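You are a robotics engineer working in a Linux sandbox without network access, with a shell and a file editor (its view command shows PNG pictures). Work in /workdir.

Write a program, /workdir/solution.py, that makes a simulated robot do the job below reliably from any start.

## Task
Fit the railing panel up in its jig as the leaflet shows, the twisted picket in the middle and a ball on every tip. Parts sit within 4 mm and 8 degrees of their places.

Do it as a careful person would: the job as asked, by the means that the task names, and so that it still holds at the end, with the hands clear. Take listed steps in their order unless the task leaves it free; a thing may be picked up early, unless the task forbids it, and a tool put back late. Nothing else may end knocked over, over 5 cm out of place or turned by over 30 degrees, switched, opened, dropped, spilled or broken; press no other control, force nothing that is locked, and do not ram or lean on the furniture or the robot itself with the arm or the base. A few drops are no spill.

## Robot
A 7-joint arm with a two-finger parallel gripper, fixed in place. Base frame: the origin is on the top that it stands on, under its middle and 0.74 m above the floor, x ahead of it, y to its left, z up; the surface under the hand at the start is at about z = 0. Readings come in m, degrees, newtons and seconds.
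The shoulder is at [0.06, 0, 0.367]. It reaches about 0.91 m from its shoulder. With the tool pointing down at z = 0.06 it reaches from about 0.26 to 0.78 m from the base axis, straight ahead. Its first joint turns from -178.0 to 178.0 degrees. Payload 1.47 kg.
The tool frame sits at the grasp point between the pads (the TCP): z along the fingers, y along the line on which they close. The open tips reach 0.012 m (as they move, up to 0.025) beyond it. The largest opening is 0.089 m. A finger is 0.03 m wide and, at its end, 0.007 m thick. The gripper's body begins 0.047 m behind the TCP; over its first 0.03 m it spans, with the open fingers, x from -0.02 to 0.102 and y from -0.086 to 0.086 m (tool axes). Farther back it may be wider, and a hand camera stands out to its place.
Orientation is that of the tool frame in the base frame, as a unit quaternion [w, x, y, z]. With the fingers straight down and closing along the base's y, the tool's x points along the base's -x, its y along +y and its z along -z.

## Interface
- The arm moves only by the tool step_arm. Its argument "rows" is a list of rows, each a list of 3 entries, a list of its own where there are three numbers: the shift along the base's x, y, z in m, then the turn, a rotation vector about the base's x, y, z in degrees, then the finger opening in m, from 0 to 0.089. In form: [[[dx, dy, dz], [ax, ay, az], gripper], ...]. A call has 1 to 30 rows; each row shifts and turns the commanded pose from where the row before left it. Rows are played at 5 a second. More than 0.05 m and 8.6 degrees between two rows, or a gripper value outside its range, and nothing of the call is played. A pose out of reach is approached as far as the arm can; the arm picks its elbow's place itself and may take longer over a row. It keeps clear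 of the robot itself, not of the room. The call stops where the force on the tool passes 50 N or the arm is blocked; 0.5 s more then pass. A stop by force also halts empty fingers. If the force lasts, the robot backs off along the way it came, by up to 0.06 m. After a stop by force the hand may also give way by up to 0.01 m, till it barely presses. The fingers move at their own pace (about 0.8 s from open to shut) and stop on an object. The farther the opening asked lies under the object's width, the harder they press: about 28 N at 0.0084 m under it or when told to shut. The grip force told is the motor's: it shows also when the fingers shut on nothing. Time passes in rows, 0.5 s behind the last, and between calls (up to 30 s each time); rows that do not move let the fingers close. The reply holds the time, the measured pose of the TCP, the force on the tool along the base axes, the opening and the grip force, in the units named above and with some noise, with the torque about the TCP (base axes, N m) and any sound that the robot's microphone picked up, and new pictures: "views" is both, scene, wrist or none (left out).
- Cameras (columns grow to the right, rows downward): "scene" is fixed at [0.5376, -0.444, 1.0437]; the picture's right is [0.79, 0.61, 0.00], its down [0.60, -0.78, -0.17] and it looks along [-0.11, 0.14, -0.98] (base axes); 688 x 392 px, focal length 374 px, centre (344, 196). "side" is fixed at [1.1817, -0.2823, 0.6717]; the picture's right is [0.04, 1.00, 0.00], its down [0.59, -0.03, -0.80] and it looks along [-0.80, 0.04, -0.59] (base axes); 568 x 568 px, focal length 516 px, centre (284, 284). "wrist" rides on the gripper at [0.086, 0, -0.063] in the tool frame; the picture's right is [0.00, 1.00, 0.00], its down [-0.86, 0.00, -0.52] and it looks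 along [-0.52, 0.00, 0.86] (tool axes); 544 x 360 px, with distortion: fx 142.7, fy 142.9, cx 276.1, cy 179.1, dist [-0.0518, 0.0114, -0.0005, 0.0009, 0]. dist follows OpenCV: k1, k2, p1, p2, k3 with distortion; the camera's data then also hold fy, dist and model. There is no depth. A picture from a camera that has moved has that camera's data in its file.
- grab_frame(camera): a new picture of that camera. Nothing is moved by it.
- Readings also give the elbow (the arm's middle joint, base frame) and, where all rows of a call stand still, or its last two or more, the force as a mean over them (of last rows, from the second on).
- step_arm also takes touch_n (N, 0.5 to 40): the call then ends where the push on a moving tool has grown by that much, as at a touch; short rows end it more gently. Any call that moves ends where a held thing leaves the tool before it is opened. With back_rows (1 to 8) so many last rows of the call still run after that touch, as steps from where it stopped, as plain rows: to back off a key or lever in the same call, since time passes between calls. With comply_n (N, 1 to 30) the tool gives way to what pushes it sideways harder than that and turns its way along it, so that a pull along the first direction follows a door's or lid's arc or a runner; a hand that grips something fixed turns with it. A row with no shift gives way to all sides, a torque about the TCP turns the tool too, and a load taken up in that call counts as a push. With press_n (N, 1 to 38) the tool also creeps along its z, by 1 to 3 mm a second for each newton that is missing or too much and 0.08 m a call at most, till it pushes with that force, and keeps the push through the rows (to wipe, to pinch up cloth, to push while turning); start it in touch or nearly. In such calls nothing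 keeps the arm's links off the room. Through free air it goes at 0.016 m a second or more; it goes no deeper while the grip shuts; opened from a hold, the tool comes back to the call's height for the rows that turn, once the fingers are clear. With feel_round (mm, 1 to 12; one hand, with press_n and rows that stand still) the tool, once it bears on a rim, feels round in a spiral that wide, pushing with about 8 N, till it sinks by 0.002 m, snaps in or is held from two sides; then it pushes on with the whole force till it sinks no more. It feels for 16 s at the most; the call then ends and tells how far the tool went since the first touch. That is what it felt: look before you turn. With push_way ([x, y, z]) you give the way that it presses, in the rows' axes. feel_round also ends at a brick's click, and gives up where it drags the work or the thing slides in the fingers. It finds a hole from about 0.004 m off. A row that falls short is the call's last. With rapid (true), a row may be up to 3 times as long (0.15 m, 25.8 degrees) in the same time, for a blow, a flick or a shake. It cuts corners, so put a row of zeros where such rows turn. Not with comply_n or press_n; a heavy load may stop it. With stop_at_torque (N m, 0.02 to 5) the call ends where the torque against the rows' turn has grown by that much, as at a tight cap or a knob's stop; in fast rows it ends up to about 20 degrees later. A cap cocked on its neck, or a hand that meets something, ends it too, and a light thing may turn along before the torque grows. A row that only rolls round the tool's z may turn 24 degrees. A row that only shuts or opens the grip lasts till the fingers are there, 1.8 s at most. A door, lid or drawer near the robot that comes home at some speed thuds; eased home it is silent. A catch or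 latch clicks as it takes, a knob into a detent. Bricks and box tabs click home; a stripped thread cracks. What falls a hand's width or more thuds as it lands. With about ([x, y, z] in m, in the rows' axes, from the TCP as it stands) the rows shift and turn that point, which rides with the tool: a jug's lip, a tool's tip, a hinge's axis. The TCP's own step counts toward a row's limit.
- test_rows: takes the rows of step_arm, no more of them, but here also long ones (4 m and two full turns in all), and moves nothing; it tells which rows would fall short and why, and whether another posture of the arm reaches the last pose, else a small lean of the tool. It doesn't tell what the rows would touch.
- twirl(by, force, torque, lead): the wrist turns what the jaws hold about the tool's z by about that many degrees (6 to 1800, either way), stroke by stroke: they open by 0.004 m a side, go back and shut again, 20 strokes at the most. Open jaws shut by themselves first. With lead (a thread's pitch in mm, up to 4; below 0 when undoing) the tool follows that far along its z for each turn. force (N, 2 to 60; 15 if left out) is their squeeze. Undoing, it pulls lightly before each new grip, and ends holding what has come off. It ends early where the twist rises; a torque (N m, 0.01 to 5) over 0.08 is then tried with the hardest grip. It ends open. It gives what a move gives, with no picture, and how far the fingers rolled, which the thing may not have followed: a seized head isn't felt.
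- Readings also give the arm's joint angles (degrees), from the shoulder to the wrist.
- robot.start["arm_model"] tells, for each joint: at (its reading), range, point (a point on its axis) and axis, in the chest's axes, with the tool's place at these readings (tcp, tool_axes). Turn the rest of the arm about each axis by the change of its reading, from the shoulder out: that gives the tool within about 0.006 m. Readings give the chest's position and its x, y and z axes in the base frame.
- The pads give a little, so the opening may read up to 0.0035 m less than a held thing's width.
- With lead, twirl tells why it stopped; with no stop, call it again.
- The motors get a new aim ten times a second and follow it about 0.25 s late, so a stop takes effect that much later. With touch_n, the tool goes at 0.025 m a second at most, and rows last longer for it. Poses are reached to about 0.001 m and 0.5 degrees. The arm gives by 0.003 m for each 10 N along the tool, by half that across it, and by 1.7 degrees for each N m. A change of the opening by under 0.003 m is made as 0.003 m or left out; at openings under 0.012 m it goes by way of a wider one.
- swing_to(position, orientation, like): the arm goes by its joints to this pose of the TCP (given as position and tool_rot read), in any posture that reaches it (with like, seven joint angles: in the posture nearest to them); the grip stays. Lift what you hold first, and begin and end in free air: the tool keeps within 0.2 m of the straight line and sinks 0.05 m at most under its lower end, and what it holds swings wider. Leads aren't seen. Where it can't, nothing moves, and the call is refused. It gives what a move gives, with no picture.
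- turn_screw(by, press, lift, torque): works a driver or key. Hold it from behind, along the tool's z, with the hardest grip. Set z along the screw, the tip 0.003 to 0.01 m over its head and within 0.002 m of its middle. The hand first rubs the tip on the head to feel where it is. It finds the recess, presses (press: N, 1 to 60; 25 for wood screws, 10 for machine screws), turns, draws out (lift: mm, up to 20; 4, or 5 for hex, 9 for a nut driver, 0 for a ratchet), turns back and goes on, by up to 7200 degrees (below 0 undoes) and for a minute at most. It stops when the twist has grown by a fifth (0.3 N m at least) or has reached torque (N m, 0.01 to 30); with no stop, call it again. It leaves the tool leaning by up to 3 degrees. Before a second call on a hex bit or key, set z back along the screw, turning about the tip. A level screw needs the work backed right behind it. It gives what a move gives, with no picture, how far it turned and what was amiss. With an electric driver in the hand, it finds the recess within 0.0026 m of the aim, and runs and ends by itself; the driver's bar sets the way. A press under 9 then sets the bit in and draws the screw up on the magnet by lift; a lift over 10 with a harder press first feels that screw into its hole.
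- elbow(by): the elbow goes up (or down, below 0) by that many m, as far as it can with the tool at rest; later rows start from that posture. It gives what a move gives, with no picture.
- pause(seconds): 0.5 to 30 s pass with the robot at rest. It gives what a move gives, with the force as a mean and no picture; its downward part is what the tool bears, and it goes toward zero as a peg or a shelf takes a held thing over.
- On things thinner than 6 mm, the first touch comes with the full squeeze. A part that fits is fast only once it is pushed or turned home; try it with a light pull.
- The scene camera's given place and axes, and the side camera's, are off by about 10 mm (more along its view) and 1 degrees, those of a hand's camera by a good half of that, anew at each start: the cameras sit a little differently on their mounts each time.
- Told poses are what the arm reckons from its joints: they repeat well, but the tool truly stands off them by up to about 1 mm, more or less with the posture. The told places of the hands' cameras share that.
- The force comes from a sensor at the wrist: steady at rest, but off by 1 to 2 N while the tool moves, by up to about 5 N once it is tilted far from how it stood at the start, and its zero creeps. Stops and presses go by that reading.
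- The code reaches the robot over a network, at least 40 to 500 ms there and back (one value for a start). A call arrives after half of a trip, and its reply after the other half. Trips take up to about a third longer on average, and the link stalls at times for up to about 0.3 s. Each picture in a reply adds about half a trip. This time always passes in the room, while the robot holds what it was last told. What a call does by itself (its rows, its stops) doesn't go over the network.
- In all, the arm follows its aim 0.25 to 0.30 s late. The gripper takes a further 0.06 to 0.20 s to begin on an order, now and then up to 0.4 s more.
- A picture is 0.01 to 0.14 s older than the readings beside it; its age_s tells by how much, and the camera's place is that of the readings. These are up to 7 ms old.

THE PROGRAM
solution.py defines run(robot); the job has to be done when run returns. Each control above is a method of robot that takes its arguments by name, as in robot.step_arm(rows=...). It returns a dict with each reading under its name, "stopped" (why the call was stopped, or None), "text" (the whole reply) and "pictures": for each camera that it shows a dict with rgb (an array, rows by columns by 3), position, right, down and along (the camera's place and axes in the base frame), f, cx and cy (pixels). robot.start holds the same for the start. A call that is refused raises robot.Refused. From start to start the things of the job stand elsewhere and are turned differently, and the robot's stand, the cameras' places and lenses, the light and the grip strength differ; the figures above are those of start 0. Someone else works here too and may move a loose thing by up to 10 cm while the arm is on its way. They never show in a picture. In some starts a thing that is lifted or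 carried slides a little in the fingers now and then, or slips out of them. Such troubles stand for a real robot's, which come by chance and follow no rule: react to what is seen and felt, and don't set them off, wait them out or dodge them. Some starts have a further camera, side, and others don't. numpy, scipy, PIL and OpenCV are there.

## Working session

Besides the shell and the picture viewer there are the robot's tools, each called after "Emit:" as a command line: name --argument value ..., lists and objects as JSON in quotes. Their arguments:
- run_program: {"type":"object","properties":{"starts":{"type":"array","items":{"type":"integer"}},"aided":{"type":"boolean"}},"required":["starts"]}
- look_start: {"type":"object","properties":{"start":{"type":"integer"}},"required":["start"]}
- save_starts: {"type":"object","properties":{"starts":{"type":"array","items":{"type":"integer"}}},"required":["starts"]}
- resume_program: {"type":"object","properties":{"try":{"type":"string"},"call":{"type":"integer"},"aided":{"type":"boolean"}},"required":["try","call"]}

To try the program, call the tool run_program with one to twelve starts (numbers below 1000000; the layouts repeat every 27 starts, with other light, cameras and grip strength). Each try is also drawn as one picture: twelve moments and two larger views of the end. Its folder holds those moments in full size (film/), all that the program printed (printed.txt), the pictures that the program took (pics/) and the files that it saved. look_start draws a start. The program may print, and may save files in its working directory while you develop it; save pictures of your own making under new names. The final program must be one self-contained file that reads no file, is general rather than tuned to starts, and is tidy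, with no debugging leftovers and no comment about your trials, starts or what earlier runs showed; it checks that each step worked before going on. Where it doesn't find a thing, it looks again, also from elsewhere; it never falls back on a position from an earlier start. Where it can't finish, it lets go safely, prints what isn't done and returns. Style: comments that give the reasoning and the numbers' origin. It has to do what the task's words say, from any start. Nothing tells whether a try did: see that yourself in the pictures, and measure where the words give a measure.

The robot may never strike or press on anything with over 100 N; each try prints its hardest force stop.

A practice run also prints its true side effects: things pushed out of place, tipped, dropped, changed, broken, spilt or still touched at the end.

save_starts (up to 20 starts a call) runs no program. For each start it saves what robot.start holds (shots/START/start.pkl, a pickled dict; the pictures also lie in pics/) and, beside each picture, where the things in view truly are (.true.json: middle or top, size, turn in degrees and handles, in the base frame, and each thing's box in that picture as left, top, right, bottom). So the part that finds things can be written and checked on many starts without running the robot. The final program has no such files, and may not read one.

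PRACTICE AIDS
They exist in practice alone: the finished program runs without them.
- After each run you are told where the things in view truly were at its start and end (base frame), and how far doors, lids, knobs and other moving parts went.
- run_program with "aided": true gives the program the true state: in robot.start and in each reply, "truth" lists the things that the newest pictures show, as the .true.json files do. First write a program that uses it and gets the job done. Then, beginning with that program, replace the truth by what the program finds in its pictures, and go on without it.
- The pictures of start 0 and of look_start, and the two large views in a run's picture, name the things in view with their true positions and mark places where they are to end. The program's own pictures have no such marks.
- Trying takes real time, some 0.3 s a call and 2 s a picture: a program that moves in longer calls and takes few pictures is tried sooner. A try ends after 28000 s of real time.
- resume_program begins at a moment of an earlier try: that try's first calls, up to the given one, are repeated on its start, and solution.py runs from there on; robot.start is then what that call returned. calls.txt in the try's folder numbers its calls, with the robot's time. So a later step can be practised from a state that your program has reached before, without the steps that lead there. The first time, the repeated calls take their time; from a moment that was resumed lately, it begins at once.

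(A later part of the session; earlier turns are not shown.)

```bash
cd /workdir; cat dev/src/35_find.py
```

```text
# --------------------------------------------------------------------------------------------
# Finding the loose parts
# --------------------------------------------------------------------------------------------

CELL = 2 * MM
# Scores that a true part exceeds and a stain, a shadow or another part does not.
LEAST_SCORE = {TUBE: 0.5, FLAT: 0.5, POST: 0.5, PLAIN: 0.43, TWISTED: 0.43, SHOE: 0.75, LARGE: 0.72, SMALL: 0.75}


def smooth(image, inside):
    """The mean of a map over the cells whose offsets (u, v) in m satisfy `inside`."""
    line = np.arange(-90, 91) * CELL
    kernel = inside(*np.meshgrid(line, line)).astype(np.float32)
    rows, columns = (np.abs(k - 90).max() for k in np.nonzero(kernel))
    kernel = kernel[90 - rows:91 + rows, 90 - columns:91 + columns]
    return cv2.filter2D(image, -1, kernel / kernel.sum())


def ring(image, inner, outer):
    return smooth(image, lambda u, v: (np.hypot(u, v) >= inner) & (np.hypot(u, v) <= outer))


def stripe(image, direction, along, across):
    """The mean over the cells within those ranges, either way, along and across a heading."""
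    def inside(u, v):
        c, s = np.cos(np.radians(direction)), np.sin(np.radians(direction))
        x, y = np.abs(c * u + s * v), np.abs(c * v - s * u)
        return (along[0] <= x) & (x <= along[1]) & (across[0] <= y) & (y <= across[1])
    return smooth(image, inside)


def distance_to(mask):
    """For each cell, how far it is to the nearest cell of the mask, in m."""
    return np.minimum(cv2.distanceTransform((~mask).astype(np.uint8), cv2.DIST_L2, 5) * CELL, 1)


def peaks(score, least, apart, most):
    """Cells of the highest scores that lie that far apart, the best first."""
    score, found = score.copy(), []
    while len(found) < most and score.max() > least:
        row, column = np.unravel_index(np.argmax(score), score.shape)
        found.append((row, column))
        cv2.circle(score, (int(column), int(row)), int(apart / CELL), 0, -1)
    return found


def fill(views, thing):
    """How much more of a ball's colour lies 7 mm within its outline than 5 mm outside it."""
    # The collar of a standing ball mirrors the wood and is left out.
    kind, found = Kind("ball", thing.kind.colour, 0, thing.kind.solids[:1 if thing.upright else 2]), []
    for view in views:
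        _, uv, normals = silhouette(view, kind, view.camera.inv() @ thing.pose)
        if len(uv):
            mm = normals * MM * view.data["f"] / np.linalg.norm(view.camera.p - thing.middle)
            inner, outer = (sample(view.colours[kind.colour], (uv + k * mm)[None])[0] for k in (-7, 5))
            found.extend(inner - outer)
    # A true fit reaches 0.95 standing, but only 0.8 with the collar.
    return np.mean(found or [0]) / (0.95 if thing.upright else 0.8)


def refit(views, thing, others=(), reaches=(6, 4, 3, 2, 1.5, 1.5)):
    """A loose part fitted to views, moving only in the ways that its posture allows."""
    kind, on_end, pivot = thing.kind, thing.on_end, Pose(thing.middle, turn(EZ, heading(thing.axis)))
    if kind in FITTINGS:
        spread = [5, 5, 0.5, 0, 0, 0] if on_end else [5, 5, 0.5, 0, 5 * (kind is SHOE), 25]
        thing = refine(views, thing, spread, reaches, pivot, others)
        if kind is LARGE:  # Its rim mirrors the wood, which may leave little of an outline.
            thing.score = max(0.3 * thing.score + 0.7 * fill(views, thing), 0.9 * thing.score)
        return thing
    if on_end:
        return refine(views, thing, [4, 4, 1, 0.3, 0.3, 0], reaches, None, others)
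    # What lies level on the table stays so; only a thing that lies on something may sink or slope.
    free = thing.points[:, 2].min() > MM or abs(thing.axis[2]) > 0.01
    rolls = kind in RAILS and (free or np.abs(thing.pose.R[2]).max() < 0.9999)
    thing = refine(views, thing, [8, 4, 2 * free, 2 * rolls, 2 * free, 3], reaches, pivot, others)
    thing.score *= thing.points[:, 2].min() > -0.003
    return thing


def fit_small(views, kind, spot, others):
    """A shoe or ball near that spot, in whichever way it rests."""
    guesses = [resting(kind, spot, R) for R in rests(kind)]
    guesses += [resting(kind, spot + 0.007 * way, np.eye(3)) for way in (EX, -EX, EY, -EY)]
    # A fallen posture has more freedom to fit, so it has to win by a margin.
    return max((refit(views, guess, others, (4, 3, 2, 1.5, 1.5)) for guess in guesses),
               key=lambda thing: thing.score + 0.06 * thing.upright)


def fit_long(views, kind, middle, axis, others):
    """A rail or a fallen bar: flat on the table under that line, along it or, a rail, rolled."""
    foot, level = middle * [1, 1, 0], unit(axis * [1, 1, 0])
    guesses = [laid_along(kind, foot, level), laid_along(kind, middle, axis)]
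    guesses += [Thing(kind, guesses[0].pose.moved(JIG_TOP * EZ))]
    if kind in RAILS:
        guesses += [laid_along(kind, foot, level, roll) for roll in (-37, 37, 90)]
    found = [refit(views, guess, others) for guess in guesses]
    # The plain posture has the least freedom to fit, so the others have to win by a margin.
    return max(found, key=lambda thing: thing.score + 0.08 * (thing is found[0]))


def fit_closely(view, thing, others):
    """A thing that is roughly known, fitted to one close view."""
    if thing.kind in RAILS:  # One edge may be up on something, which does not show from afar.
        found = [refit([view], laid_along(thing.kind, thing.middle, thing.axis, roll), others)
                 for roll in (0, -18, 18, -37, 37, 90)]
        return max(found, key=lambda rail: rail.score + holes_match([view], rail) + 0.1 * (rail is found[0]))
    # A wide search may catch a neighbour's stronger edge, so it has to fit clearly better.
    near, wide = refit([view], thing, others, (2, 1.5, 1.5)), refit([view], thing, others)
    return wide if wide.score > near.score + 0.2 else near


def other_posture(view, thing, others):
    """The best fit of a shoe or ball that rests in another way than it seemed to."""
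    foot, guesses = Pose(thing.middle).at(thing.points[:, 2].min()).p, []
    for guess in (resting(thing.kind, foot, R) for R in rests(thing.kind) if R[:, 2] @ thing.axis < 0.5):
        # On the same sight line lies either its sphere or, as the collar looks much the same, its bulk.
        for seen, own in ((thing.middle, guess.middle), (thing.bulk, guess.bulk)):
            ray = seen - view.camera.p
            guesses.append(Thing(thing.kind, guess.pose.moved(seen - own + ray * (own[2] - seen[2]) / ray[2])))
    return max((refit([view], guess, others) for guess in guesses), key=lambda found: found.score)


def holes_match(views, rail):
    """A rail that was pushed along its length still fits its outline, but not its holes."""
    holes = Kind("holes", rail.kind.colour, 0, rail.kind.solids[1:])
    return refine(views, Thing(holes, rail.pose), [1, 1, 0, 0, 0, 0], (2, 1.5)).score


def is_in_place(view, thing, others):
    """Whether a view shows a part of the panel where it belongs."""
    if thing.kind is SHOE:  # Its outline is lost against the tube, but its flange is only 0.5 to 0.7 as bright.
        flange, tube = (sample(view.contrast[..., 0], view.project(thing.pose(
            [list(product((-x, x), (-0.004, 0, 0.004), [z]))]))).mean() for x, z in ((0.0115, 0.01), (0.023, 0)))
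        return flange < 0.82 * tube
    lean = 0.7 * (thing.kind in BARS)  # A bar leans a little until the rail is on.
    seen = refine([view], thing, [1.5, 1.5, 1, lean, lean, 0], (3, 2, 1.5), others=others)
    # An empty place scores up to 0.25, or 0.4 with a rail or bar askew over it; one in place scores 0.5 or more.
    return (seen.score > (0.38 if thing.kind in FITTINGS else 0.45)
            and np.linalg.norm(seen.middle - thing.middle) < 0.0035)


def perched(views, thing, others):
    """A fitting, or the flat rail, that sits on top of the tips and has not gone down; or None."""
    if thing.kind not in (*FITTINGS, FLAT):
        return None
    guesses = [Thing(thing.kind, thing.pose.at(TIP + height)) for height in (-0.007, -0.002, 0.003)]
    seen = max((refine(views, guess, [2, 2, 2, 3, 3, 0], others=others) for guess in guesses),
               key=lambda found: found.score)
    return seen if seen.score > 0.45 else None


def twistedness(views, bar):
    """The twisted picket is lighter than the plain ones, and its ridges make it flicker every 18 mm along."""
    z, found = np.linspace(-0.05, 0.05, 50), []
    for view in views:
        across = np.outer([-0.003, 0, 0.003], unit(np.cross(EZ, view.camera.p - bar.middle)))
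        strip = sample(view.contrast[..., 0], view.project(bar.middle + z[:, None, None] * EZ + across))
        found.append(strip.mean() * np.abs(np.hanning(50) * np.exp(2j * np.pi * z / 0.018) @ strip).mean())
    return np.mean(found)


def select(found, wanted, known):
    """The best of the found things within reach, at most wanted[kind] of each and no two in one place."""
    chosen = []
    for thing in sorted(found, key=lambda thing: -thing.score):
        if (thing.score > LEAST_SCORE[thing.kind] and np.hypot(*thing.middle[:2]) < 0.9
                and sum(alike(other.kind) is alike(thing.kind) for other in chosen) < wanted[alike(thing.kind)]
                and not any(other.meets(thing.middle) for other in known + chosen)):
            chosen.append(thing)
    return chosen


class Survey:
    """The table as several views agree on it, on a grid in the jig's frame.

    A place at the right height looks the same from everywhere; at a wrong height the views differ.
    """

    CORNER, FAR_CORNER = np.array([-0.44, -0.34]), np.array([0.58, 0.46])  # all that is in reach

    def __init__(self, views, jig):
        self.views, self.jig = views, jig
        u, v = np.meshgrid(*(np.arange(*ends, CELL) for ends in zip(self.CORNER, self.FAR_CORNER)))
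        self.grid = jig(np.dstack([u, v, 0 * u]))
        wood, seen = self.layers("wood", 0)
        self.bare = (wood * seen).max(0)

    def cells(self, points):
        """The column and row of the cell under each point."""
        cells = np.round((self.jig.inv()(points)[..., :2] - self.CORNER) / CELL).astype(np.int32)
        return np.clip(cells, 0, np.array(self.bare.shape[::-1], np.int32) - 1)

    def under(self, maps, points):
        """The values of a map, or of a stack of maps, under the points."""
        columns, rows = np.moveaxis(self.cells(points), -1, 0)
        return maps[..., rows, columns]

    def heights(self, things):
        """A map of how high those things rise."""
        heights = np.zeros_like(self.bare)
        parts = [thing.pose(points) for thing in things for points in SURFACES[thing.kind.name]]
        for points in sorted(parts, key=lambda points: points[:, 2].max()):
            cv2.fillConvexPoly(heights, cv2.convexHull(self.cells(points)), points[:, 2].max())
        return heights

    def clutter(self, things):
        """A map of how high all else may rise: what is not bare wood, the higher the wider it is."""
        # Shadows and outlines reach 12 mm round a known thing.
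        other = (self.bare < 0.5) & (distance_to(self.heights(things) > 0) > 0.012)
        across = self.jig.inv()(self.grid)[..., 1]
        # To the jig's right the table ends, and nothing stands there.
        heights = np.minimum(1.5 * distance_to(~other), np.where(across < -0.2, 0.02, 0.27))
        # To its left the leaflet's easel rises by 2 in 1 to 0.27 m, and its sides are sheer.
        # Parts of the print look like wood, so it is known by being mostly something else.
        wide = distance_to(ring(other.astype(np.float32), 0, 0.04) > 0.8) < 0.03
        depth = np.cumsum(wide & (across > 0.08), 0) * CELL
        easel = cv2.dilate(np.minimum(2 * depth + 0.02, 0.27) * wide * (depth > 0), np.ones((1, 41)))
        return np.maximum(heights * (heights > 0.005), easel)

    def layers(self, colour, z, others=()):
        """For each view, that colour at that height over each cell, and whether the view shows it."""
        places = [view.project(self.grid + z * EZ).astype(np.float32) for view in self.views]
        others = [other for other in others if other.kind is not JIG]
        return (np.array([sample(view.colours[colour], uv) for view, uv in zip(self.views, places)]),
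                np.array([sample(view.clear_of(others), uv) for view, uv in zip(self.views, places)]))

    def agreed(self, colour, z, others):
        values, seen = self.layers(colour, z, others)
        return (values * seen).sum(0) / np.maximum(seen.sum(0), 1.5)

    def nearest_views(self, point):
        showing = [view for view in self.views if view.shows(point)]
        return sorted(showing, key=lambda view: np.linalg.norm(view.camera.p - point))[:4]

    def still_there(self, thing, things):
        """A thing that was found before, with a score that is 0 if it has gone."""
        others = [other for other in things if other is not thing and other.kind is not JIG]
        seen = refit(self.nearest_views(thing.middle), thing, others, (2, 1.5, 1.5))
        # Having been there counts for it.
        thing.score = (seen.score + 0.08) * (np.linalg.norm(seen.middle - thing.middle) < 0.004)
        return thing

    def fittings(self, kind, others):
        """Shoes or balls: spots of their colour and size that hide the wood and have it round them."""
        radius = kind.width / 2
        layers = [self.agreed(kind.colour, z, others) for z in (max(kind.solids[0].middle[2], 0.018), radius)]
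        spot = np.maximum(*(ring(layer, 0, 0.7 * radius) - 1.5 * ring(layer, radius + 0.008, radius + 0.016)
                            for layer in layers))
        known = self.heights(others)
        around = ring(np.maximum(self.bare, known > 0), radius + 0.006, radius + 0.014)
        score = spot * (1 - 0.5 * ring(self.bare, 0, 0.006)) * ramp(around, 0.1, 0.7) * (known < 0.01)
        # The jig is searched apart, or its white lettering would crowd out a silver ball on the table.
        cells = peaks(score * (known == 0), 0.25, 0.028, 5) + peaks(score * (known > 0), 0.25, 0.028, 3)
        spots = [self.grid[cell] + known[cell] * EZ for cell in cells]
        others = [other for other in others if other.kind is not JIG]
        return [fit_small(self.nearest_views(spot), kind, spot, others) for spot in spots
                if len(self.nearest_views(spot)) > 1]

    def on_rail(self, kind, rail, others):
        """Balls that have come to rest on top of the flat rail in the panel."""
        others = [other for other in others if other.kind in FITTINGS]
        layer = self.agreed(kind.colour, FLAT_TOP + kind.solids[0].middle[2], others)
        score = ring(layer, 0, 0.35 * kind.width) * (self.heights([rail]) > 0)
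        spots = [self.grid[cell] + FLAT_TOP * EZ for cell in peaks(score, 0.4, 0.028, 2)]
        return [fit_small(self.nearest_views(spot), kind, spot, others) for spot in spots]

    def long_parts(self, kinds, others):
        """Rails or fallen bars: stripes of their colour, unlike what lies beside and beyond them.

        It is sought on the table; at all heights, as one end may rest on something; and narrow, as if on edge.
        """
        length, width = max(kinds[0].solids[0].half), min(kind.width for kind in kinds)
        levels = np.arange(0.01, 0.06, 0.008)
        layers = np.array([self.agreed(kinds[0].colour, z, others) for z in levels])
        lines = []
        for colour, half in ((layers[0], width / 2), (layers.max(0) ** 2, width / 2), (layers[2], 0.005)):
            best, direction, most = np.zeros_like(colour), np.zeros_like(colour), len(lines) + 3
            for angle in range(0, 180, 3):
                score = (stripe(colour, angle, (0, length), (0, 0.8 * half))
                         - 0.5 * stripe(colour, angle, (0, length), (half + 0.008, half + 0.014))
                         - 0.3 * stripe(colour, angle, (length + 0.004, length + 0.02), (0, half)))
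                direction[score > best] = angle + heading(self.jig.R[:, 0])
                best = np.maximum(best, score)
            for cell in peaks(best, 0.35, 0.02, 40):
                offsets = [turn(EZ, -along) @ (self.grid[cell] - middle) for middle, along in lines[most - 3:]]
                if len(lines) < most and all(abs(u) > length or abs(v) > 0.022 for u, v, _ in offsets):
                    lines.append((self.grid[cell], direction[cell]))
        found, known, others = [], self.heights(others), [other for other in others if other.kind is not JIG]
        for middle, along in lines:
            axis = turn(EZ, along) @ EX
            section = self.under(layers, middle + np.linspace(-0.9, 0.9, 40)[:, None] * length * axis)
            slopes = [np.linspace(*ends, 40).round().astype(int) for ends in product(range(len(levels)), repeat=2)]
            z = levels[max(slopes, key=lambda slope: section[slope, range(40)].sum())]
            middle, axis = middle + z.mean() * EZ, unit(1.8 * length * axis + (z[-1] - z[0]) * EZ)
            if len(self.nearest_views(middle)) > 1:
                found += [fit_long(self.nearest_views(middle), kind, middle, axis, others) for kind in kinds]
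        for thing in found:  # It cannot lie within something else.
            thing.score *= np.mean(thing.line(15)[:, 2] > self.under(known, thing.line(15)) + 0.001)
        return found

    def standing_bars(self, middle, others):
        """Bars in a rack round `middle`: spots with iron over them at every height, in every view that shows it."""
        iron, seen, shared = 0, 0, 0
        for z in np.arange(0.05, 0.18, 0.02):
            values, shown = self.layers("iron", z)
            iron, seen, shared = iron + values * shown, seen + shown, shared + shown.min(0)
        each = (iron + 0.7) / (seen + 1)
        score = (each.min(0) + each.mean(0)) / 2
        score = (ring(score, 0, 0.004) - ring(score, 0.016, 0.024)) * (self.heights(others) == 0)
        score *= (shared > 1.5) & (np.linalg.norm(self.grid - middle, axis=2) < 0.2)
        poses = [Pose(self.grid[cell] + 0.096 * EZ, self.jig.R) for cell in peaks(score, 0.17, 0.025, 8)]
        # The two sorts of picket have much the same outline; they are told apart afterwards.
        return [refit(self.views, Thing(kind, pose), [Thing(POST, other) for other in poses if other is not pose])
                for pose in poses for kind in (POST, PLAIN)]
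```

```bash
cd /workdir; cat dev/src/38_room.py
```

```text
# --------------------------------------------------------------------------------------------
# Keeping clear
# --------------------------------------------------------------------------------------------

# Spheres along the forearm: how far back from the wrist, and how far it bows out to the right there.
FOREARM = ((0, -0.01), (0, 0.02), (0.05, 0), (0.05, 0.04), (0.1, 0.02), (0.1, 0.065), (0.15, 0.065), (0.2, 0.05),
           (0.25, 0.02), (0.3, 0))
RAKE = 0.07  # how far a hemmed-in thing is drawn out: the hand's half width


@lru_cache(maxsize=None)
def hand_spheres(opening):
    """The hand as spheres in the tool's frame: x, y, z, radius, and the room to leave round each.

    The sizes are the data sheet's; the fingers' linkage draws in as they shut.
    """
    inner, tip = opening / 2, tip_reach(opening)
    spheres = []
    for side in (-1, 1):
        spheres += [(x, side * (inner + r), tip - back, r, 0.004) for x in (-0.01, 0, 0.01)
                    for back, r in ((0.005, 0.004), (0.015, 0.005), (0.027, 0.006))]
        spheres += [(0, side * (inner + 0.008), tip - 0.045, 0.014, 0.008),
                    (0, side * (0.7 * inner + 0.035), -0.066, 0.02, 0.01)]
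    spheres += [(x, y, -0.063, 0.017, 0.01) for x in (0.03, 0.06, 0.086) for y in (-0.015, 0.015)]
    spheres += [(0.06, 0, -0.11, 0.03, 0.01)] + [(0, 0, z, 0.043, 0.015) for z in (-0.11, -0.15, -0.19, -0.23, -0.27)]
    return np.array(spheres)


class Room:
    """The free space over the table."""

    LEVELS = np.arange(0.005, 0.275, 0.005)

    def __init__(self, arm, survey, heights):
        self.arm, self.survey = arm, survey
        # For each level, how far it is across the table to something that rises so high.
        self.across = np.array([distance_to(heights > level - 0.003).astype(np.float16) for level in self.LEVELS])

    def clearance(self, points):
        over = np.maximum(points[..., 2, None] - self.LEVELS, 0)
        return np.hypot(np.moveaxis(self.survey.under(self.across, points), 0, -1), over).min(-1)

    def ease(self, postures, opening, held=None, landing=False):
        """For each posture of the arm: 1 or more with room to spare, 0 at a touch, -9 out of reach."""
        joints, axes, tcp, tool = self.arm.chain(postures)
        spheres = np.array([hand_spheres(width) for width in np.broadcast_to(opening, len(tcp)).round(3)])
        if held:
            spheres = np.hstack([spheres, [[(*point, 0.002, 0.01) for point in held.points[::3]]] * len(tcp)])
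        forearm = np.stack([joints[:, 4] - back * axes[:, 4] - bow * axes[:, 5] for back, bow in FOREARM], 1)
        centres = np.hstack([tcp[:, None] + spheres[..., :3] @ tool.transpose(0, 2, 1), forearm])
        radii, margins = np.vstack([spheres[0, :, 3:], [(0.044, 0.02)] * len(FOREARM)]).T
        # Only the finger tips may come down to the table, and only to take or leave something.
        above = np.where((radii < 0.01) & landing, np.inf, centres[..., 2])
        leeway = self.arm.leeway(postures)
        return np.min([
            ((np.minimum(self.clearance(centres), above) - radii) / margins).min(1),
            np.where(leeway > 0, leeway / 7, -9),
            # A wall stands 0.5 m to the jig's left, and a pole 0.2 m behind the shoulder.
            (0.43 - self.survey.jig.inv()(centres)[..., 1].max(1)) / 0.03,
            (np.sum((joints[:, 3] - joints[:, 1]) * np.cross(axes[:, 1], EZ), 1) + 0.14) / 0.04], 0)

    def ease_along(self, paths, opening):
        """The least ease on each of some short paths of the tool, which have equally many poses."""
        postures, ease = None, np.inf
        for poses in zip(*paths):
            postures = self.arm.postures(poses, postures)
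            ease = np.minimum(ease, self.ease(postures, opening, landing=True))
        return ease

    def route(self, goal, held):
        """Up, across and down, no higher than needed, since a part that slips falls that far.

        Returns the two upper corners and the posture at the second.
        """
        arm, routes, last = self.arm, [], self.arm.postures([goal])[0]
        for z in np.arange(max(arm.aim.p[2], goal.p[2]), max(arm.aim.p[2], 0.38) + 0.001, 0.02):
            first, second = arm.drawn_in(arm.aim.at(z), arm.angles), arm.drawn_in(goal.at(z), last)
            up = arm.postures(between(arm.aim, first, 0.01, 6), arm.angles)
            down = arm.postures(between(second, goal, 0.01, 6), last)
            ease = self.ease(np.vstack([up, np.linspace(up[-1], down[0], 60), down]), arm.opening, held)
            # The two ends are given; the route has to be no worse than they are.
            routes.append((ease.min() - min(ease[0], ease[-1], 1), first, second, down[0]))
            if routes[-1][0] > -0.05:
                break
        return max(routes, key=lambda route: route[0])[1:]

    def ways_to_rake(self, thing):
        """Directions in which a thing can be drawn towards open table within reach, the most promising first."""
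        line = thing.line(15)

        def merit(way):
            end = (line + RAKE * way) * [1, 1, 0]
            blocked = np.mean(self.clearance(np.array([line + k * RAKE * way for k in (0.3, 0.65, 1)])) < 0.001)
            too_far = max(np.linalg.norm(end.mean(0)) - 0.78, 0)
            return np.minimum(self.clearance(end), 0.08).mean() - 0.3 * blocked - 2 * too_far

        ways = [turn(EZ, heading(thing.axis) + angle) @ EX
                for angle in range(0, 360, 30 if thing.kind in FITTINGS else 90)]
        return sorted((way for way in ways if merit(way) > merit(0 * way) + 0.005), key=merit, reverse=True)[:4]


def top_grip(thing, R, gap=0.0015):
    """The tool's pose to take a thing with those tool axes, the finger tips that far over its underside.

    A leaning hand takes it towards the low edge of the pads, which are 30 mm wide.
    """
    points = thing.points
    underside = points[np.linalg.norm((points - thing.middle)[:, :2], axis=1) < 0.03, 2].min()
    pose = Pose(thing.middle + 0.009 * R[2, 0] * R[:, 0], R)
    if thing.kind in FITTINGS and abs(thing.axis @ R[:, 1]) > 0.8:  # end to end
        across = (points - thing.middle) @ R[:, 1]
        pose = pose.moved((across.min() + across.max()) / 2 * R[:, 1])
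    lowest = pose([[x, 0, tip_reach(thing.kind.width)] for x in (-0.015, 0.015)])[:, 2].min()
    return pose.moved(R[:, 2] * max(underside + gap - lowest, 0) / R[2, 2])


def grips(thing):
    """Ways to take a thing from above, as (cost, tool pose). Cheap: no lean, camera facing the base."""
    leans, on_end = (0, 8, 16, 22, 28, 35, 42), thing.on_end
    if thing.kind in BARS and on_end:
        # By the upper 50 mm, the camera facing along the jig, clear of the rack's other bars.
        # The twisted picket is taken above its twist, on whose ridges the pads would not square it.
        spot = thing.pose([0, 0, 0.074 if thing.kind is TWISTED else 0.066])
        return [(lean, Pose(spot, hand(heading(thing.pose.R[:, 0]), lean))) for lean in leans]
    shifts = [0] if thing.kind in FITTINGS else [0, -0.03, 0.03]
    # What is thick enough can be taken with one finger over the jig.
    gaps = [0.0015] if thing.kind in (FLAT, PLAIN, TWISTED) else [0.0015, JIG_TOP + 0.0025]
    if thing.on_edge:  # It will be tipped over, one finger under it.
        gaps = [0.015]
    offsets = [0]
    if thing.kind in FITTINGS:  # One that has fallen may be taken end to end, and a sphere askew.
        offsets = range(0, 180, 15) if on_end else [0, 90] if thing.kind is SHOE else [0, 90, -15, 15, -30, 30]
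    options = []
    for offset, side, lean, shift, gap in product(offsets, (0, 180), leans + (-20,), shifts, gaps):
        yaw = offset + side + heading(thing.middle if on_end else thing.axis)
        facing = abs(wrap(yaw - heading(thing.middle) - 180))
        cost = abs(lean) + 0.1 * facing + 1000 * (abs(shift) + gap - gaps[0]) + 0.3 * abs(offset) * (not on_end)
        if facing < 160 or not on_end:
            options.append((cost, top_grip(thing, hand(yaw, lean), gap).moved(shift * thing.axis)))
    return options


def rakes(thing, way):
    """Where to set the shut fingers down to draw a thing that way: behind it, or else on top of it."""
    points, options = thing.points - thing.middle, []
    behind = np.max(points @ -way) + 0.004
    if thing.kind in FITTINGS:  # It is pushed low down, so that it slides and does not topple.
        places = [(0, behind, 0.012 - thing.middle[2]), (0, 0, points[:, 2].max())]
    else:
        top = np.max(points @ np.cross(thing.axis, unit(np.cross(EZ, thing.axis))))
        places = product((0, -0.04, 0.04, -0.07, 0.07), [0, behind] if abs(way @ thing.axis) < 0.5 else [0], [top])
    for (shift, back, height), yaw, lean in product(places, range(0, 360, 90), (0, -20, 20, 35, 50)):
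        R = hand(heading(way) + yaw, lean)
        # The corner of the tips that is lowest, or else foremost.
        corner = min((R @ [x, y, tip_reach(0)] for x in (-0.015, 0.015) for y in (-0.007, 0.007)),
                     key=lambda corner: corner @ (EZ - 0.01 * way))
        spot = thing.middle + shift * thing.axis + height * EZ - back * way
        options.append((0.5 * abs(lean) + 400 * abs(shift) + 25 * (not back), Pose(spot - corner, R)))
    return options


def slanted_grips(thing):
    """Ways to take a fallen thing so that it can be turned on end.

    The quarter turn is split as 55 and -35 degrees of lean: more of either meets the table.
    """
    axis = thing.pose.R[:, 2]
    if axis[2] < -0.8:  # a shoe on its head
        return [(0.1 * abs(offset), top_grip(thing, hand(heading(thing.middle) + 180 + offset, 50)))
                for offset in range(-120, 121, 30)]
    if thing.kind in BARS:  # either end may become the top
        return [(0, top_grip(thing, hand(heading(end * axis), 55)).moved(0.068 * end * axis)) for end in (-1, 1)]
    return [(0, top_grip(thing, hand(heading(axis), 55)))]


def way_out(thing, pose):
    """The tool's path as it lifts a thing that it took at that pose.

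    A bar that is taken by one end would swing in the pads: it is reared with its foot on the table.
    """
    if thing.kind not in BARS or pose.R[2, 2] < -0.65:
        return [pose, pose.moved(0.04 * retreat(thing, pose))]
    up = thing.axis * np.sign(thing.axis @ (pose.p - thing.middle))
    foot = thing.middle - 0.09 * up
    turns = [turn(unit(np.cross(up, EZ)), angle) for angle in np.linspace(0, np.degrees(np.arccos(up[2])), 10)]
    path = [Pose(pose.p, R @ pose.R).at((foot + R @ (pose.p - foot))[2]) for R in turns]
    return path + [path[-1].moved(0.04 * EZ)]


def grip_width(thing, R):
    """How wide a thing is between the jaws of a tool with those axes."""
    if thing.kind in RAILS or abs(thing.axis @ R[:, 1]) > 0.8:
        return np.ptp(thing.points @ R[:, 1])
    return thing.kind.width


def open_width(thing, R):
    """Room to spare on each side: 6 mm beside the rails, which may lie close, and 8 mm or more elsewhere."""
    return grip_width(thing, R) + (0.012 if thing.kind in RAILS else 0.02 if thing.kind in BARS else 0.016)


def retreat(thing, pose):
    """The way back from a grip: along the fingers, but straight up from the rack."""
    return EZ if thing.kind in BARS and thing.upright else -pose.R[:, 2]


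def squared(held):
    """A thing in the tool's frame once the jaws have centred it and squared it to the pads."""
    kind, R = held.kind, held.pose.R
    # Friction holds a rail that is rolled by over 13 degrees as it is, and so a fitting taken end to end.
    if abs(R[1, 2]) < (0.22 if kind in RAILS else 0.8):
        z = unit(R[:, 2] * [1, 0, 1])
        R = np.column_stack([np.cross(EY, z), EY, z])
    pose = Pose(held.middle - R @ kind.solids[0].middle, R)
    across = Thing(kind, pose).points[:, 1]
    return Thing(kind, pose.moved(-(across.min() + across.max()) / 2 * EY))


def upright_lean(held):
    """The lean of the hand that brings the held thing upright."""
    x, _, z = hand(0) @ held.pose.R[:, 2]
    return -np.degrees(np.arctan2(x, z))


def can_stand(held):
    """The hand can lean from -39 to 47 degrees; a shoe is squat, and drops on its foot from 40 degrees off."""
    return abs(held.pose.R[1, 2]) < 0.2 and (-55 if held.kind is SHOE else -39) < upright_lean(held) < 47


def can_fit(held):
    """A fitting is turned on its tip, which a hand that leans far cannot do between its neighbours."""
    return can_stand(held) and (held.kind not in FITTINGS or -8 < upright_lean(held) < 25)


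def setting_axes(held):
    """Tool axes at yaw 0 for setting the held thing down: on end if the hand can lean that far."""
    if held.kind in RAILS:  # On its narrow side the tube tips over from 34 degrees on.
        x, _, z = hand(0) @ held.axis
        return turn(EX, 44 if abs(held.pose.R[1, 2]) > 0.8 else 0) @ hand(0, np.degrees(np.arctan(z / x)))
    if abs(held.pose.R[1, 2]) > 0.8:
        return hand(0)
    lean = upright_lean(held)
    if not can_stand(held):
        lean -= np.sign(lean) * (80 if held.kind is LARGE else 90)
    # A shoe is so low that the camera would meet the table at more than -15 degrees.
    return hand(0, max(lean, -15) if held.kind is SHOE else lean)


def tumbled(thing):
    """A thing as it comes to rest once it is let go: a rail falls flat, and a shoe on its foot or its side."""
    kind, spot, axis = thing.kind, thing.middle * [1, 1, 0], thing.axis
    if kind in RAILS:
        return resting(kind, spot, turn(EZ, heading(axis)))
    if kind is not SHOE:
        return thing
    if axis[2] > 0.7:  # It pivots on the edge of its flange.
        return resting(kind, spot - 0.015 * axis * [1, 1, 0], np.eye(3))
    return resting(kind, spot, lying(kind, heading(-axis)))
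```

```bash
cd /workdir; sed -n 1,290p dev/src/40_job.py
```

```text
# --------------------------------------------------------------------------------------------
# The job
# --------------------------------------------------------------------------------------------

# The leaflet's steps: a part and its hole, counted from the middle and away from the robot.
# Large balls come before their small neighbours stand in the way of the fingers.
STEPS = ((TUBE, 0), (POST, 2), (POST, -2), (PLAIN, -1), (TWISTED, 0), (PLAIN, 1), (SHOE, 1), (SHOE, -1),
         (FLAT, 0), (LARGE, -2), (LARGE, 2), (SMALL, -1), (SMALL, 0), (SMALL, 1))
FITTED_AT = {TUBE: 0.018, FLAT: 0.172, SHOE: TUBE_TOP, LARGE: FLAT_TOP, SMALL: FLAT_TOP,
             **dict.fromkeys(BARS, 0.098)}

# Where to look from: the TCP along, across and over the jig's middle, then yaw and lean.
FIRST_LOOK = (-0.03, 0, 0.28, 180, 20)
JIG_LOOKS = ((0, -0.055, 0.09, 270), (0.06, 0, 0.08, 180), (0, 0.055, 0.09, 90), (-0.06, 0, 0.08, 0))
TABLE_LOOKS = ((0, -0.04, 0.28, 180, 20), (0.17, 0.08, 0.28, 180, 25), (0.17, -0.12, 0.28, 180, 25),
               (0.24, 0.06, 0.28, 90, 20), (-0.04, 0.02, 0.28, 90, 20))
RACK_LOOKS = ((-0.2, -0.03, 0.26, 180), (-0.2, -0.06, 0.26, 135), (-0.19, -0.03, 0.26, 0))
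PLACE_LOOKS = ((0, 0.27, 90), (0.04, 0.28, 90), (-0.07, 0.25, 90, -15))  # level with a hole
# Each look round is shifted against the one before, so that what was hidden shows.
LOOK_SHIFTS = ((0, 0, 0), (0.04, -0.04, 0.02), (-0.02, 0.03, 0))

# Spots to try, in steps along and across the jig, when a part does not go in where it was aimed.
PECKS = ((0, 0), (1, 0), (-1, 0), (0, 1), (0, -1), (2, 0), (-2, 0))


class Job:
    def __init__(self, robot):
        self.robot, self.arm = robot, Arm(robot)
        self.eye = Eye(self.arm.pose, robot.start["pictures"]["wrist"])
        self.jig = self.jig_views = self.survey = self.clutter = self.first_clutter = None
        self.fitted, self.loose = set(), []  # steps that are done; things still to be fitted
        self.held = None  # the thing in the jaws, with its pose in the tool's frame
        self.way_back = []  # that thing's poses on its way back to where it was taken
        self.laid = None  # the thing that was last set down
        self.under_way = None  # the step that has been begun and is not yet seen to be done
        self.failures = []  # things, and grips on them, that came to nothing
        self.look_shifts = cycle(LOOK_SHIFTS)

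    @property
    def open_steps(self):
        return [step for step in STEPS if step not in self.fitted]

    def in_panel(self, kind, hole):
        return Thing(kind, self.jig @ Pose([PITCH * hole, 0, FITTED_AT[kind]]))

    def panel(self, steps):
        return [Thing(JIG, self.jig), *(self.in_panel(*step) for step in steps)]

    def room(self, without=None, steps=None):
        """The free space with those steps done; by default, as things stand."""
        things = self.panel(steps or self.fitted) + [thing for thing in self.loose if thing is not without]
        return Room(self.arm, self.survey, np.maximum(self.clutter, self.survey.heights(things)))

    def over_jig(self, u, v, z, yaw, lean=0):
        return self.jig @ Pose([u, v, z], hand(yaw, lean))

    # ---- Looking ---------------------------------------------------------------------------

    def view(self):
        return View(self.eye, self.arm.reply["pictures"]["wrist"], self.arm.pose.p, self.arm.width)

    def look(self, *goals):
        self.arm.travel(*goals, rest=2, views="wrist")
        return self.view()

    def look_from(self, places, shift=(0, 0, 0)):
        """Views from places over the jig, with nothing in the way between them."""
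        views = []
        for place in places:
            self.arm.swing(self.arm.drawn_in(self.over_jig(*place).moved(shift)))
            views.append(self.look())
        return views

    def find_jig(self):
        """Look where the fixed cameras show a blue plate, then all round; calibrate on the plate."""
        fixed = [Picture(picture) for name, picture in self.robot.start["pictures"].items() if name != "wrist"]
        hints = sorted((plate for picture in fixed for plate in blue_plates(picture)), key=lambda plate: plate[0])
        spots = [pose.p for misfit, pose in hints if misfit < 0.15]
        spots += [turn(EZ, heading(self.arm.pose.p) + angle) @ [0.45, 0, 0] for angle in (0, 40, -40, 80, -80)]
        self.arm.opening = 0.089  # Wide open, the fingers hide the least.
        for spot in spots:
            self.arm.rise(0.42)
            self.arm.swing(Pose(spot, hand(heading(spot) + 180)).at(0.4), stride=360)
            plates = blue_plates(self.look())
            if not plates or plates[0][0] > 0.1:
                continue
            self.jig = plates[0][1]
            views = self.jig_views = self.look_from([FIRST_LOOK])
            self.eye.wood = wood_colour(views[0], self.jig)
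            self.jig = min(blue_plates(views[0]) + plates[:1], key=lambda plate: plate[0])[1]
            self.arm.swing(self.over_jig(*JIG_LOOKS[0]).at(0.2))
            views += self.look_from(JIG_LOOKS)
            self.jig, support = calibrate(views, self.jig)
            if support > 0.5:
                return
        raise Mishap("the jig was not found")

    def failures_on(self, thing):
        return sum(alike(failed.kind) is alike(thing.kind) and np.linalg.norm(failed.middle - thing.middle) < 0.02
                   for failed, _ in self.failures)

    def look_round(self, credit=0.0):
        """Find all the parts that are not yet fitted, and what else is in the way.

        `credit` is added to the scores: what is accepted on credit is still checked from close by.
        """
        self.arm.opening = 0.089
        self.arm.rise(0.28)  # over all that stands on the table
        views = self.look_from(TABLE_LOOKS + RACK_LOOKS, self.jig.R @ next(self.look_shifts))
        first = self.first_clutter is None
        if first:  # Views from afar settle the plate's direction best.
            self.jig = calibrate(self.jig_views + views[:len(TABLE_LOOKS)], self.jig)[0]
            self.jig_views.clear()
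        survey = self.survey = Survey(views, self.jig)
        wanted = Counter(alike(kind) for kind, _ in self.open_steps)
        panel, before, self.loose = self.panel(self.fitted), self.loose, []

        def add(found):
            for thing in found:
                # What stood there from the start and was no part then is less likely to be one now.
                old = 0 if first else np.mean(survey.under(self.first_clutter, thing.points) > 0)
                thing.score += credit - 0.03 * self.failures_on(thing) - 0.15 * old
            chosen = select(found, wanted, self.loose + panel[1:])
            wanted.subtract(alike(thing.kind) for thing in chosen)
            self.loose += chosen

        add([survey.still_there(thing, panel + before) for thing in before])
        if wanted[POST] + wanted[PLAIN]:
            add(Survey(views[-4:], self.jig).standing_bars(self.jig([-0.26, 0, 0]), panel + self.loose))
        pickets = {bar: twistedness(views[-4:-1], bar) for bar in self.loose if bar.kind is PLAIN and bar.on_end}
        # Plain pickets reach 0.03, the twisted one 0.075 or more.
        if max(pickets.values(), default=0) > 0.04 and all(thing.kind is not TWISTED for thing in panel + self.loose):
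            max(pickets, key=pickets.get).kind = TWISTED
        for kinds in (RAILS, BARS):
            kinds = [kind for kind in kinds if wanted[alike(kind)]]
            if kinds:
                add(survey.long_parts(kinds, panel + self.loose))
        add([thing for kind in FITTINGS if wanted[kind] for thing in survey.fittings(kind, panel + self.loose)])
        for kind in (LARGE, SMALL):
            if wanted[kind] and (FLAT, 0) in self.fitted:
                add(survey.on_rail(kind, self.in_panel(FLAT, 0), panel + self.loose))
        self.clutter = survey.clutter(panel + self.loose)
        if first:
            self.first_clutter = self.clutter

    def inspect(self, step):
        """Look at a step's place and note whether its part is in. Returns the part if it is perched there."""
        (kind, hole), thing, views = step, self.in_panel(*step), []
        others = [bar for bar in self.panel(self.fitted - {step}) if bar.kind in BARS and kind not in RAILS
                  and not bar.meets(thing.pose.at(0.1).p)]
        self.arm.opening = 0.06
        self.fitted.add(step)
        for place in PLACE_LOOKS:
            self.cruise(self.over_jig(PITCH * hole, *place))
            views.append(self.look())
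            if is_in_place(views[-1], thing, others):
                return None
        self.fitted.discard(step)
        return perched(views, thing, others)

    def find(self, kind):
        """A loose part of that kind. Of the pickets, the one nearest the base, as the rest hem it in."""
        for credit in (None, 0, 0.08, 0.16):
            if credit is not None:
                self.look_round(credit)
            found = [thing for thing in self.loose if alike(thing.kind) is alike(kind)]
            if found:
                return self.laid if self.laid in found else min(found, key=lambda thing: np.hypot(*thing.middle[:2]))
        return None

    # ---- Taking and leaving ----------------------------------------------------------------

    def cruise(self, goal):
        first, second, posture = self.room().route(goal, self.held)
        self.arm.travel(first)
        self.arm.swing(second, posture)
        if np.linalg.norm(second.p - goal.p) > MM:
            self.arm.travel(goal)

    def rank(self, thing, options, room, way=None):
        """Grips, or rakes that go that way, with their costs, the cheapest first. A touch costs 100."""
        costs, poses = zip(*options)
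        paths = [[pose.moved(back * retreat(thing, pose)) for back in (0.12, 0.06)]
                 + (way_out(thing, pose)[::3] if way is None else [pose, pose.moved(RAKE * way)]) for pose in poses]
        openings = [open_width(thing, pose.R) if way is None else 0 for pose in poses]
        costs = costs + 100 * np.maximum(1 - room.ease_along(paths, openings), 0)
        for _, failed in self.failures:  # The fingers come down in the same place when the hand is turned round.
            costs += [40 * (np.linalg.norm(pose.p - failed.p) < 0.02
                            and np.abs(np.diag(pose.R.T @ failed.R)[1:]).min() > 0.9) for pose in poses]
        return sorted(zip(costs, poses), key=lambda option: option[0])

    def choose_grip(self, thing):
        """A slanted grip for a fallen thing if there is room for one, or else one from above, with its cost.

        A bar is first laid out by its middle, where the jaws can tell whether it is twisted.
        """
        room = self.room(without=thing)
        if not thing.upright and (thing.kind in FITTINGS or thing.kind in BARS and thing is self.laid):
            cost, pose = self.rank(thing, slanted_grips(thing), room)[0]
            if cost < 30:
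                return cost, pose
        cost, pose = self.rank(thing, grips(thing), room)[0]
        return (cost, pose) if cost < 200 else (np.inf, None)

    def track(self, view, thing, pose, whole=True):
        """Check in a close view that the thing is still there, and correct the tool's pose to suit."""
        others = [other for other in self.loose if other.distance(thing.middle) < 0.1]
        seen = fit_closely(view, thing, others)
        turned = seen.on_edge != thing.on_edge
        if whole and (turned or thing.kind in FITTINGS):
            # From close by the true posture fits better by 0.2 or more, and a wrong one by 0.12 at the most.
            rival = seen if turned else other_posture(view, seen, others)
            if rival.score > (0.6 if turned else max(seen.score + 0.18, LEAST_SCORE[thing.kind])):
                self.loose.append(rival)
                self.failures[-1] = (thing, Pose())  # The grip is not to blame.
                raise Misjudged(f"the {thing.kind.name} rests otherwise than it seemed")
        # Between the fingers a silver ball scores as little as 0.3; bare table scores under 0.1.
        if (turned or seen.score < 0.22 or np.linalg.norm(seen.middle - thing.middle) > 0.012
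                or thing.kind in RAILS and seen.upright and holes_match([view], seen) < 0.35):
            raise Mishap(f"the {thing.kind.name} is not where it was")
        if thing.kind in BARS and thing.upright:  # Seen end on, it is placed worse than from afar.
            return thing, pose
        spin = turn(EZ, 0 if thing.on_end else heading(seen.axis) - heading(thing.axis))
        return seen, top_grip(seen, spin @ pose.R).moved(spin @ (pose.p - top_grip(thing, pose.R).p))

    def approach(self, thing, pose):
        """Go to 40 mm short of a pose at a thing, looking on the way, since someone may move it."""
        self.failures.append((thing, pose))
        self.cruise(pose.moved(0.12 * retreat(thing, pose)))
        self.loose.remove(thing)
        for distance in (0.12, 0.06):
            thing, pose = self.track(self.look(pose.moved(distance * retreat(thing, pose))), thing, pose)
        self.arm.settle(pose.moved(0.04 * retreat(thing, pose)))
        return thing, pose

    def rake(self, thing):
        """Draw a thing out to where the jaws fit round it. Returns False if there is no way to."""
        arm, room = self.arm, self.room(without=thing)
        options = [(cost + 20 * i, pose, way) for i, way in enumerate(room.ways_to_rake(thing))
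                   for cost, pose in self.rank(thing, rakes(thing, way), room, way)[:1] if cost < 130]
        if not options:
            return False
        _, pose, way = min(options, key=lambda option: option[0])
        arm.opening = 0.06  # Shut fingers would hide it.
        thing, pose = self.approach(thing, pose)
        arm.jaws(0)
        arm.feel(pose.p + 0.003 * EZ - arm.aim.p, 4, step=4 * MM) or arm.feel(-0.02 * EZ, 3)
        arm.go(arm.aim.moved(RAKE * way), step=4 * MM, press_n=7, push_way=[0, 0, -1])
        arm.aim = arm.pose
        arm.travel(arm.aim.moved(0.05 * retreat(thing, pose)), step=0.015)
        self.look_round()
        return True

    def fetch(self, thing, pose):
        """Take a thing up with the tool at about that pose."""
        arm, known = self.arm, thing is self.laid
        arm.opening = open_width(thing, pose.R)
        thing, pose = self.approach(thing, pose)
        arm.feel(-0.04 * retreat(thing, pose), 5, step=4 * MM, rest=2, views="wrist")
        if np.linalg.norm(arm.pose.p - pose.p) > 0.005:
            raise Mishap(f"the fingers met something beside the {thing.kind.name}")
        if np.linalg.norm(self.track(self.view(), thing, pose, whole=False)[1].p - arm.pose.p) > 0.006:
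            raise Mishap(f"the {thing.kind.name} is not between the fingers")
        # 8.4 mm under the width gives the full squeeze. A bar may slide on to its thinner end,
        # and a rail that lies askew may turn on edge.
        arm.jaws(grip_width(thing, pose.R) - 0.012 if thing.kind in FITTINGS else 0)
        self.held, path = self.identify(thing, known), way_out(thing, arm.aim)
        self.way_back = [pose @ self.held.pose for pose in path[::-1]]
        self.failures = [(failed, grip) for failed, grip in self.failures if failed.distance(thing.middle) > 0.02]
        arm.follow(path[1:-1])
        arm.travel(path[-1], step=0.012)
        self.check_hold()

    def identify(self, thing, known):
        """What the jaws hold, going by its width, with its pose in the tool's frame."""
        width, kind, grip = self.arm.width, thing.kind, self.arm.pose.inv() @ thing.pose
        # The twist is 16 mm wide. In the rack the pads may end above it, so there the pictures count, too.
        if alike(kind) is PLAIN and not (known or kind is TWISTED and thing.on_end):
            kind = TWISTED if width > 0.0135 else PLAIN
        if kind in BARS and grip.R[2, 2] > 0:  # The end nearer the hand becomes the top.
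            grip = grip @ Pose(R=turn(EY, 180))
        held = squared(Thing(kind, grip))
        # A shoe may be caught by its neck, the twisted picket by its plain end and a leaning rail on edge.
        most = 0.02 if kind in RAILS and not thing.upright else {SHOE: 0.009, TWISTED: 0.005}.get(kind, 0.0035)
        if not self.arm.holds or not -0.003 < grip_width(held, np.eye(3)) - width < most:
            raise Mishap(f"the jaws closed to {width / MM:.0f} mm, which is no {kind.name}")
        return held
```

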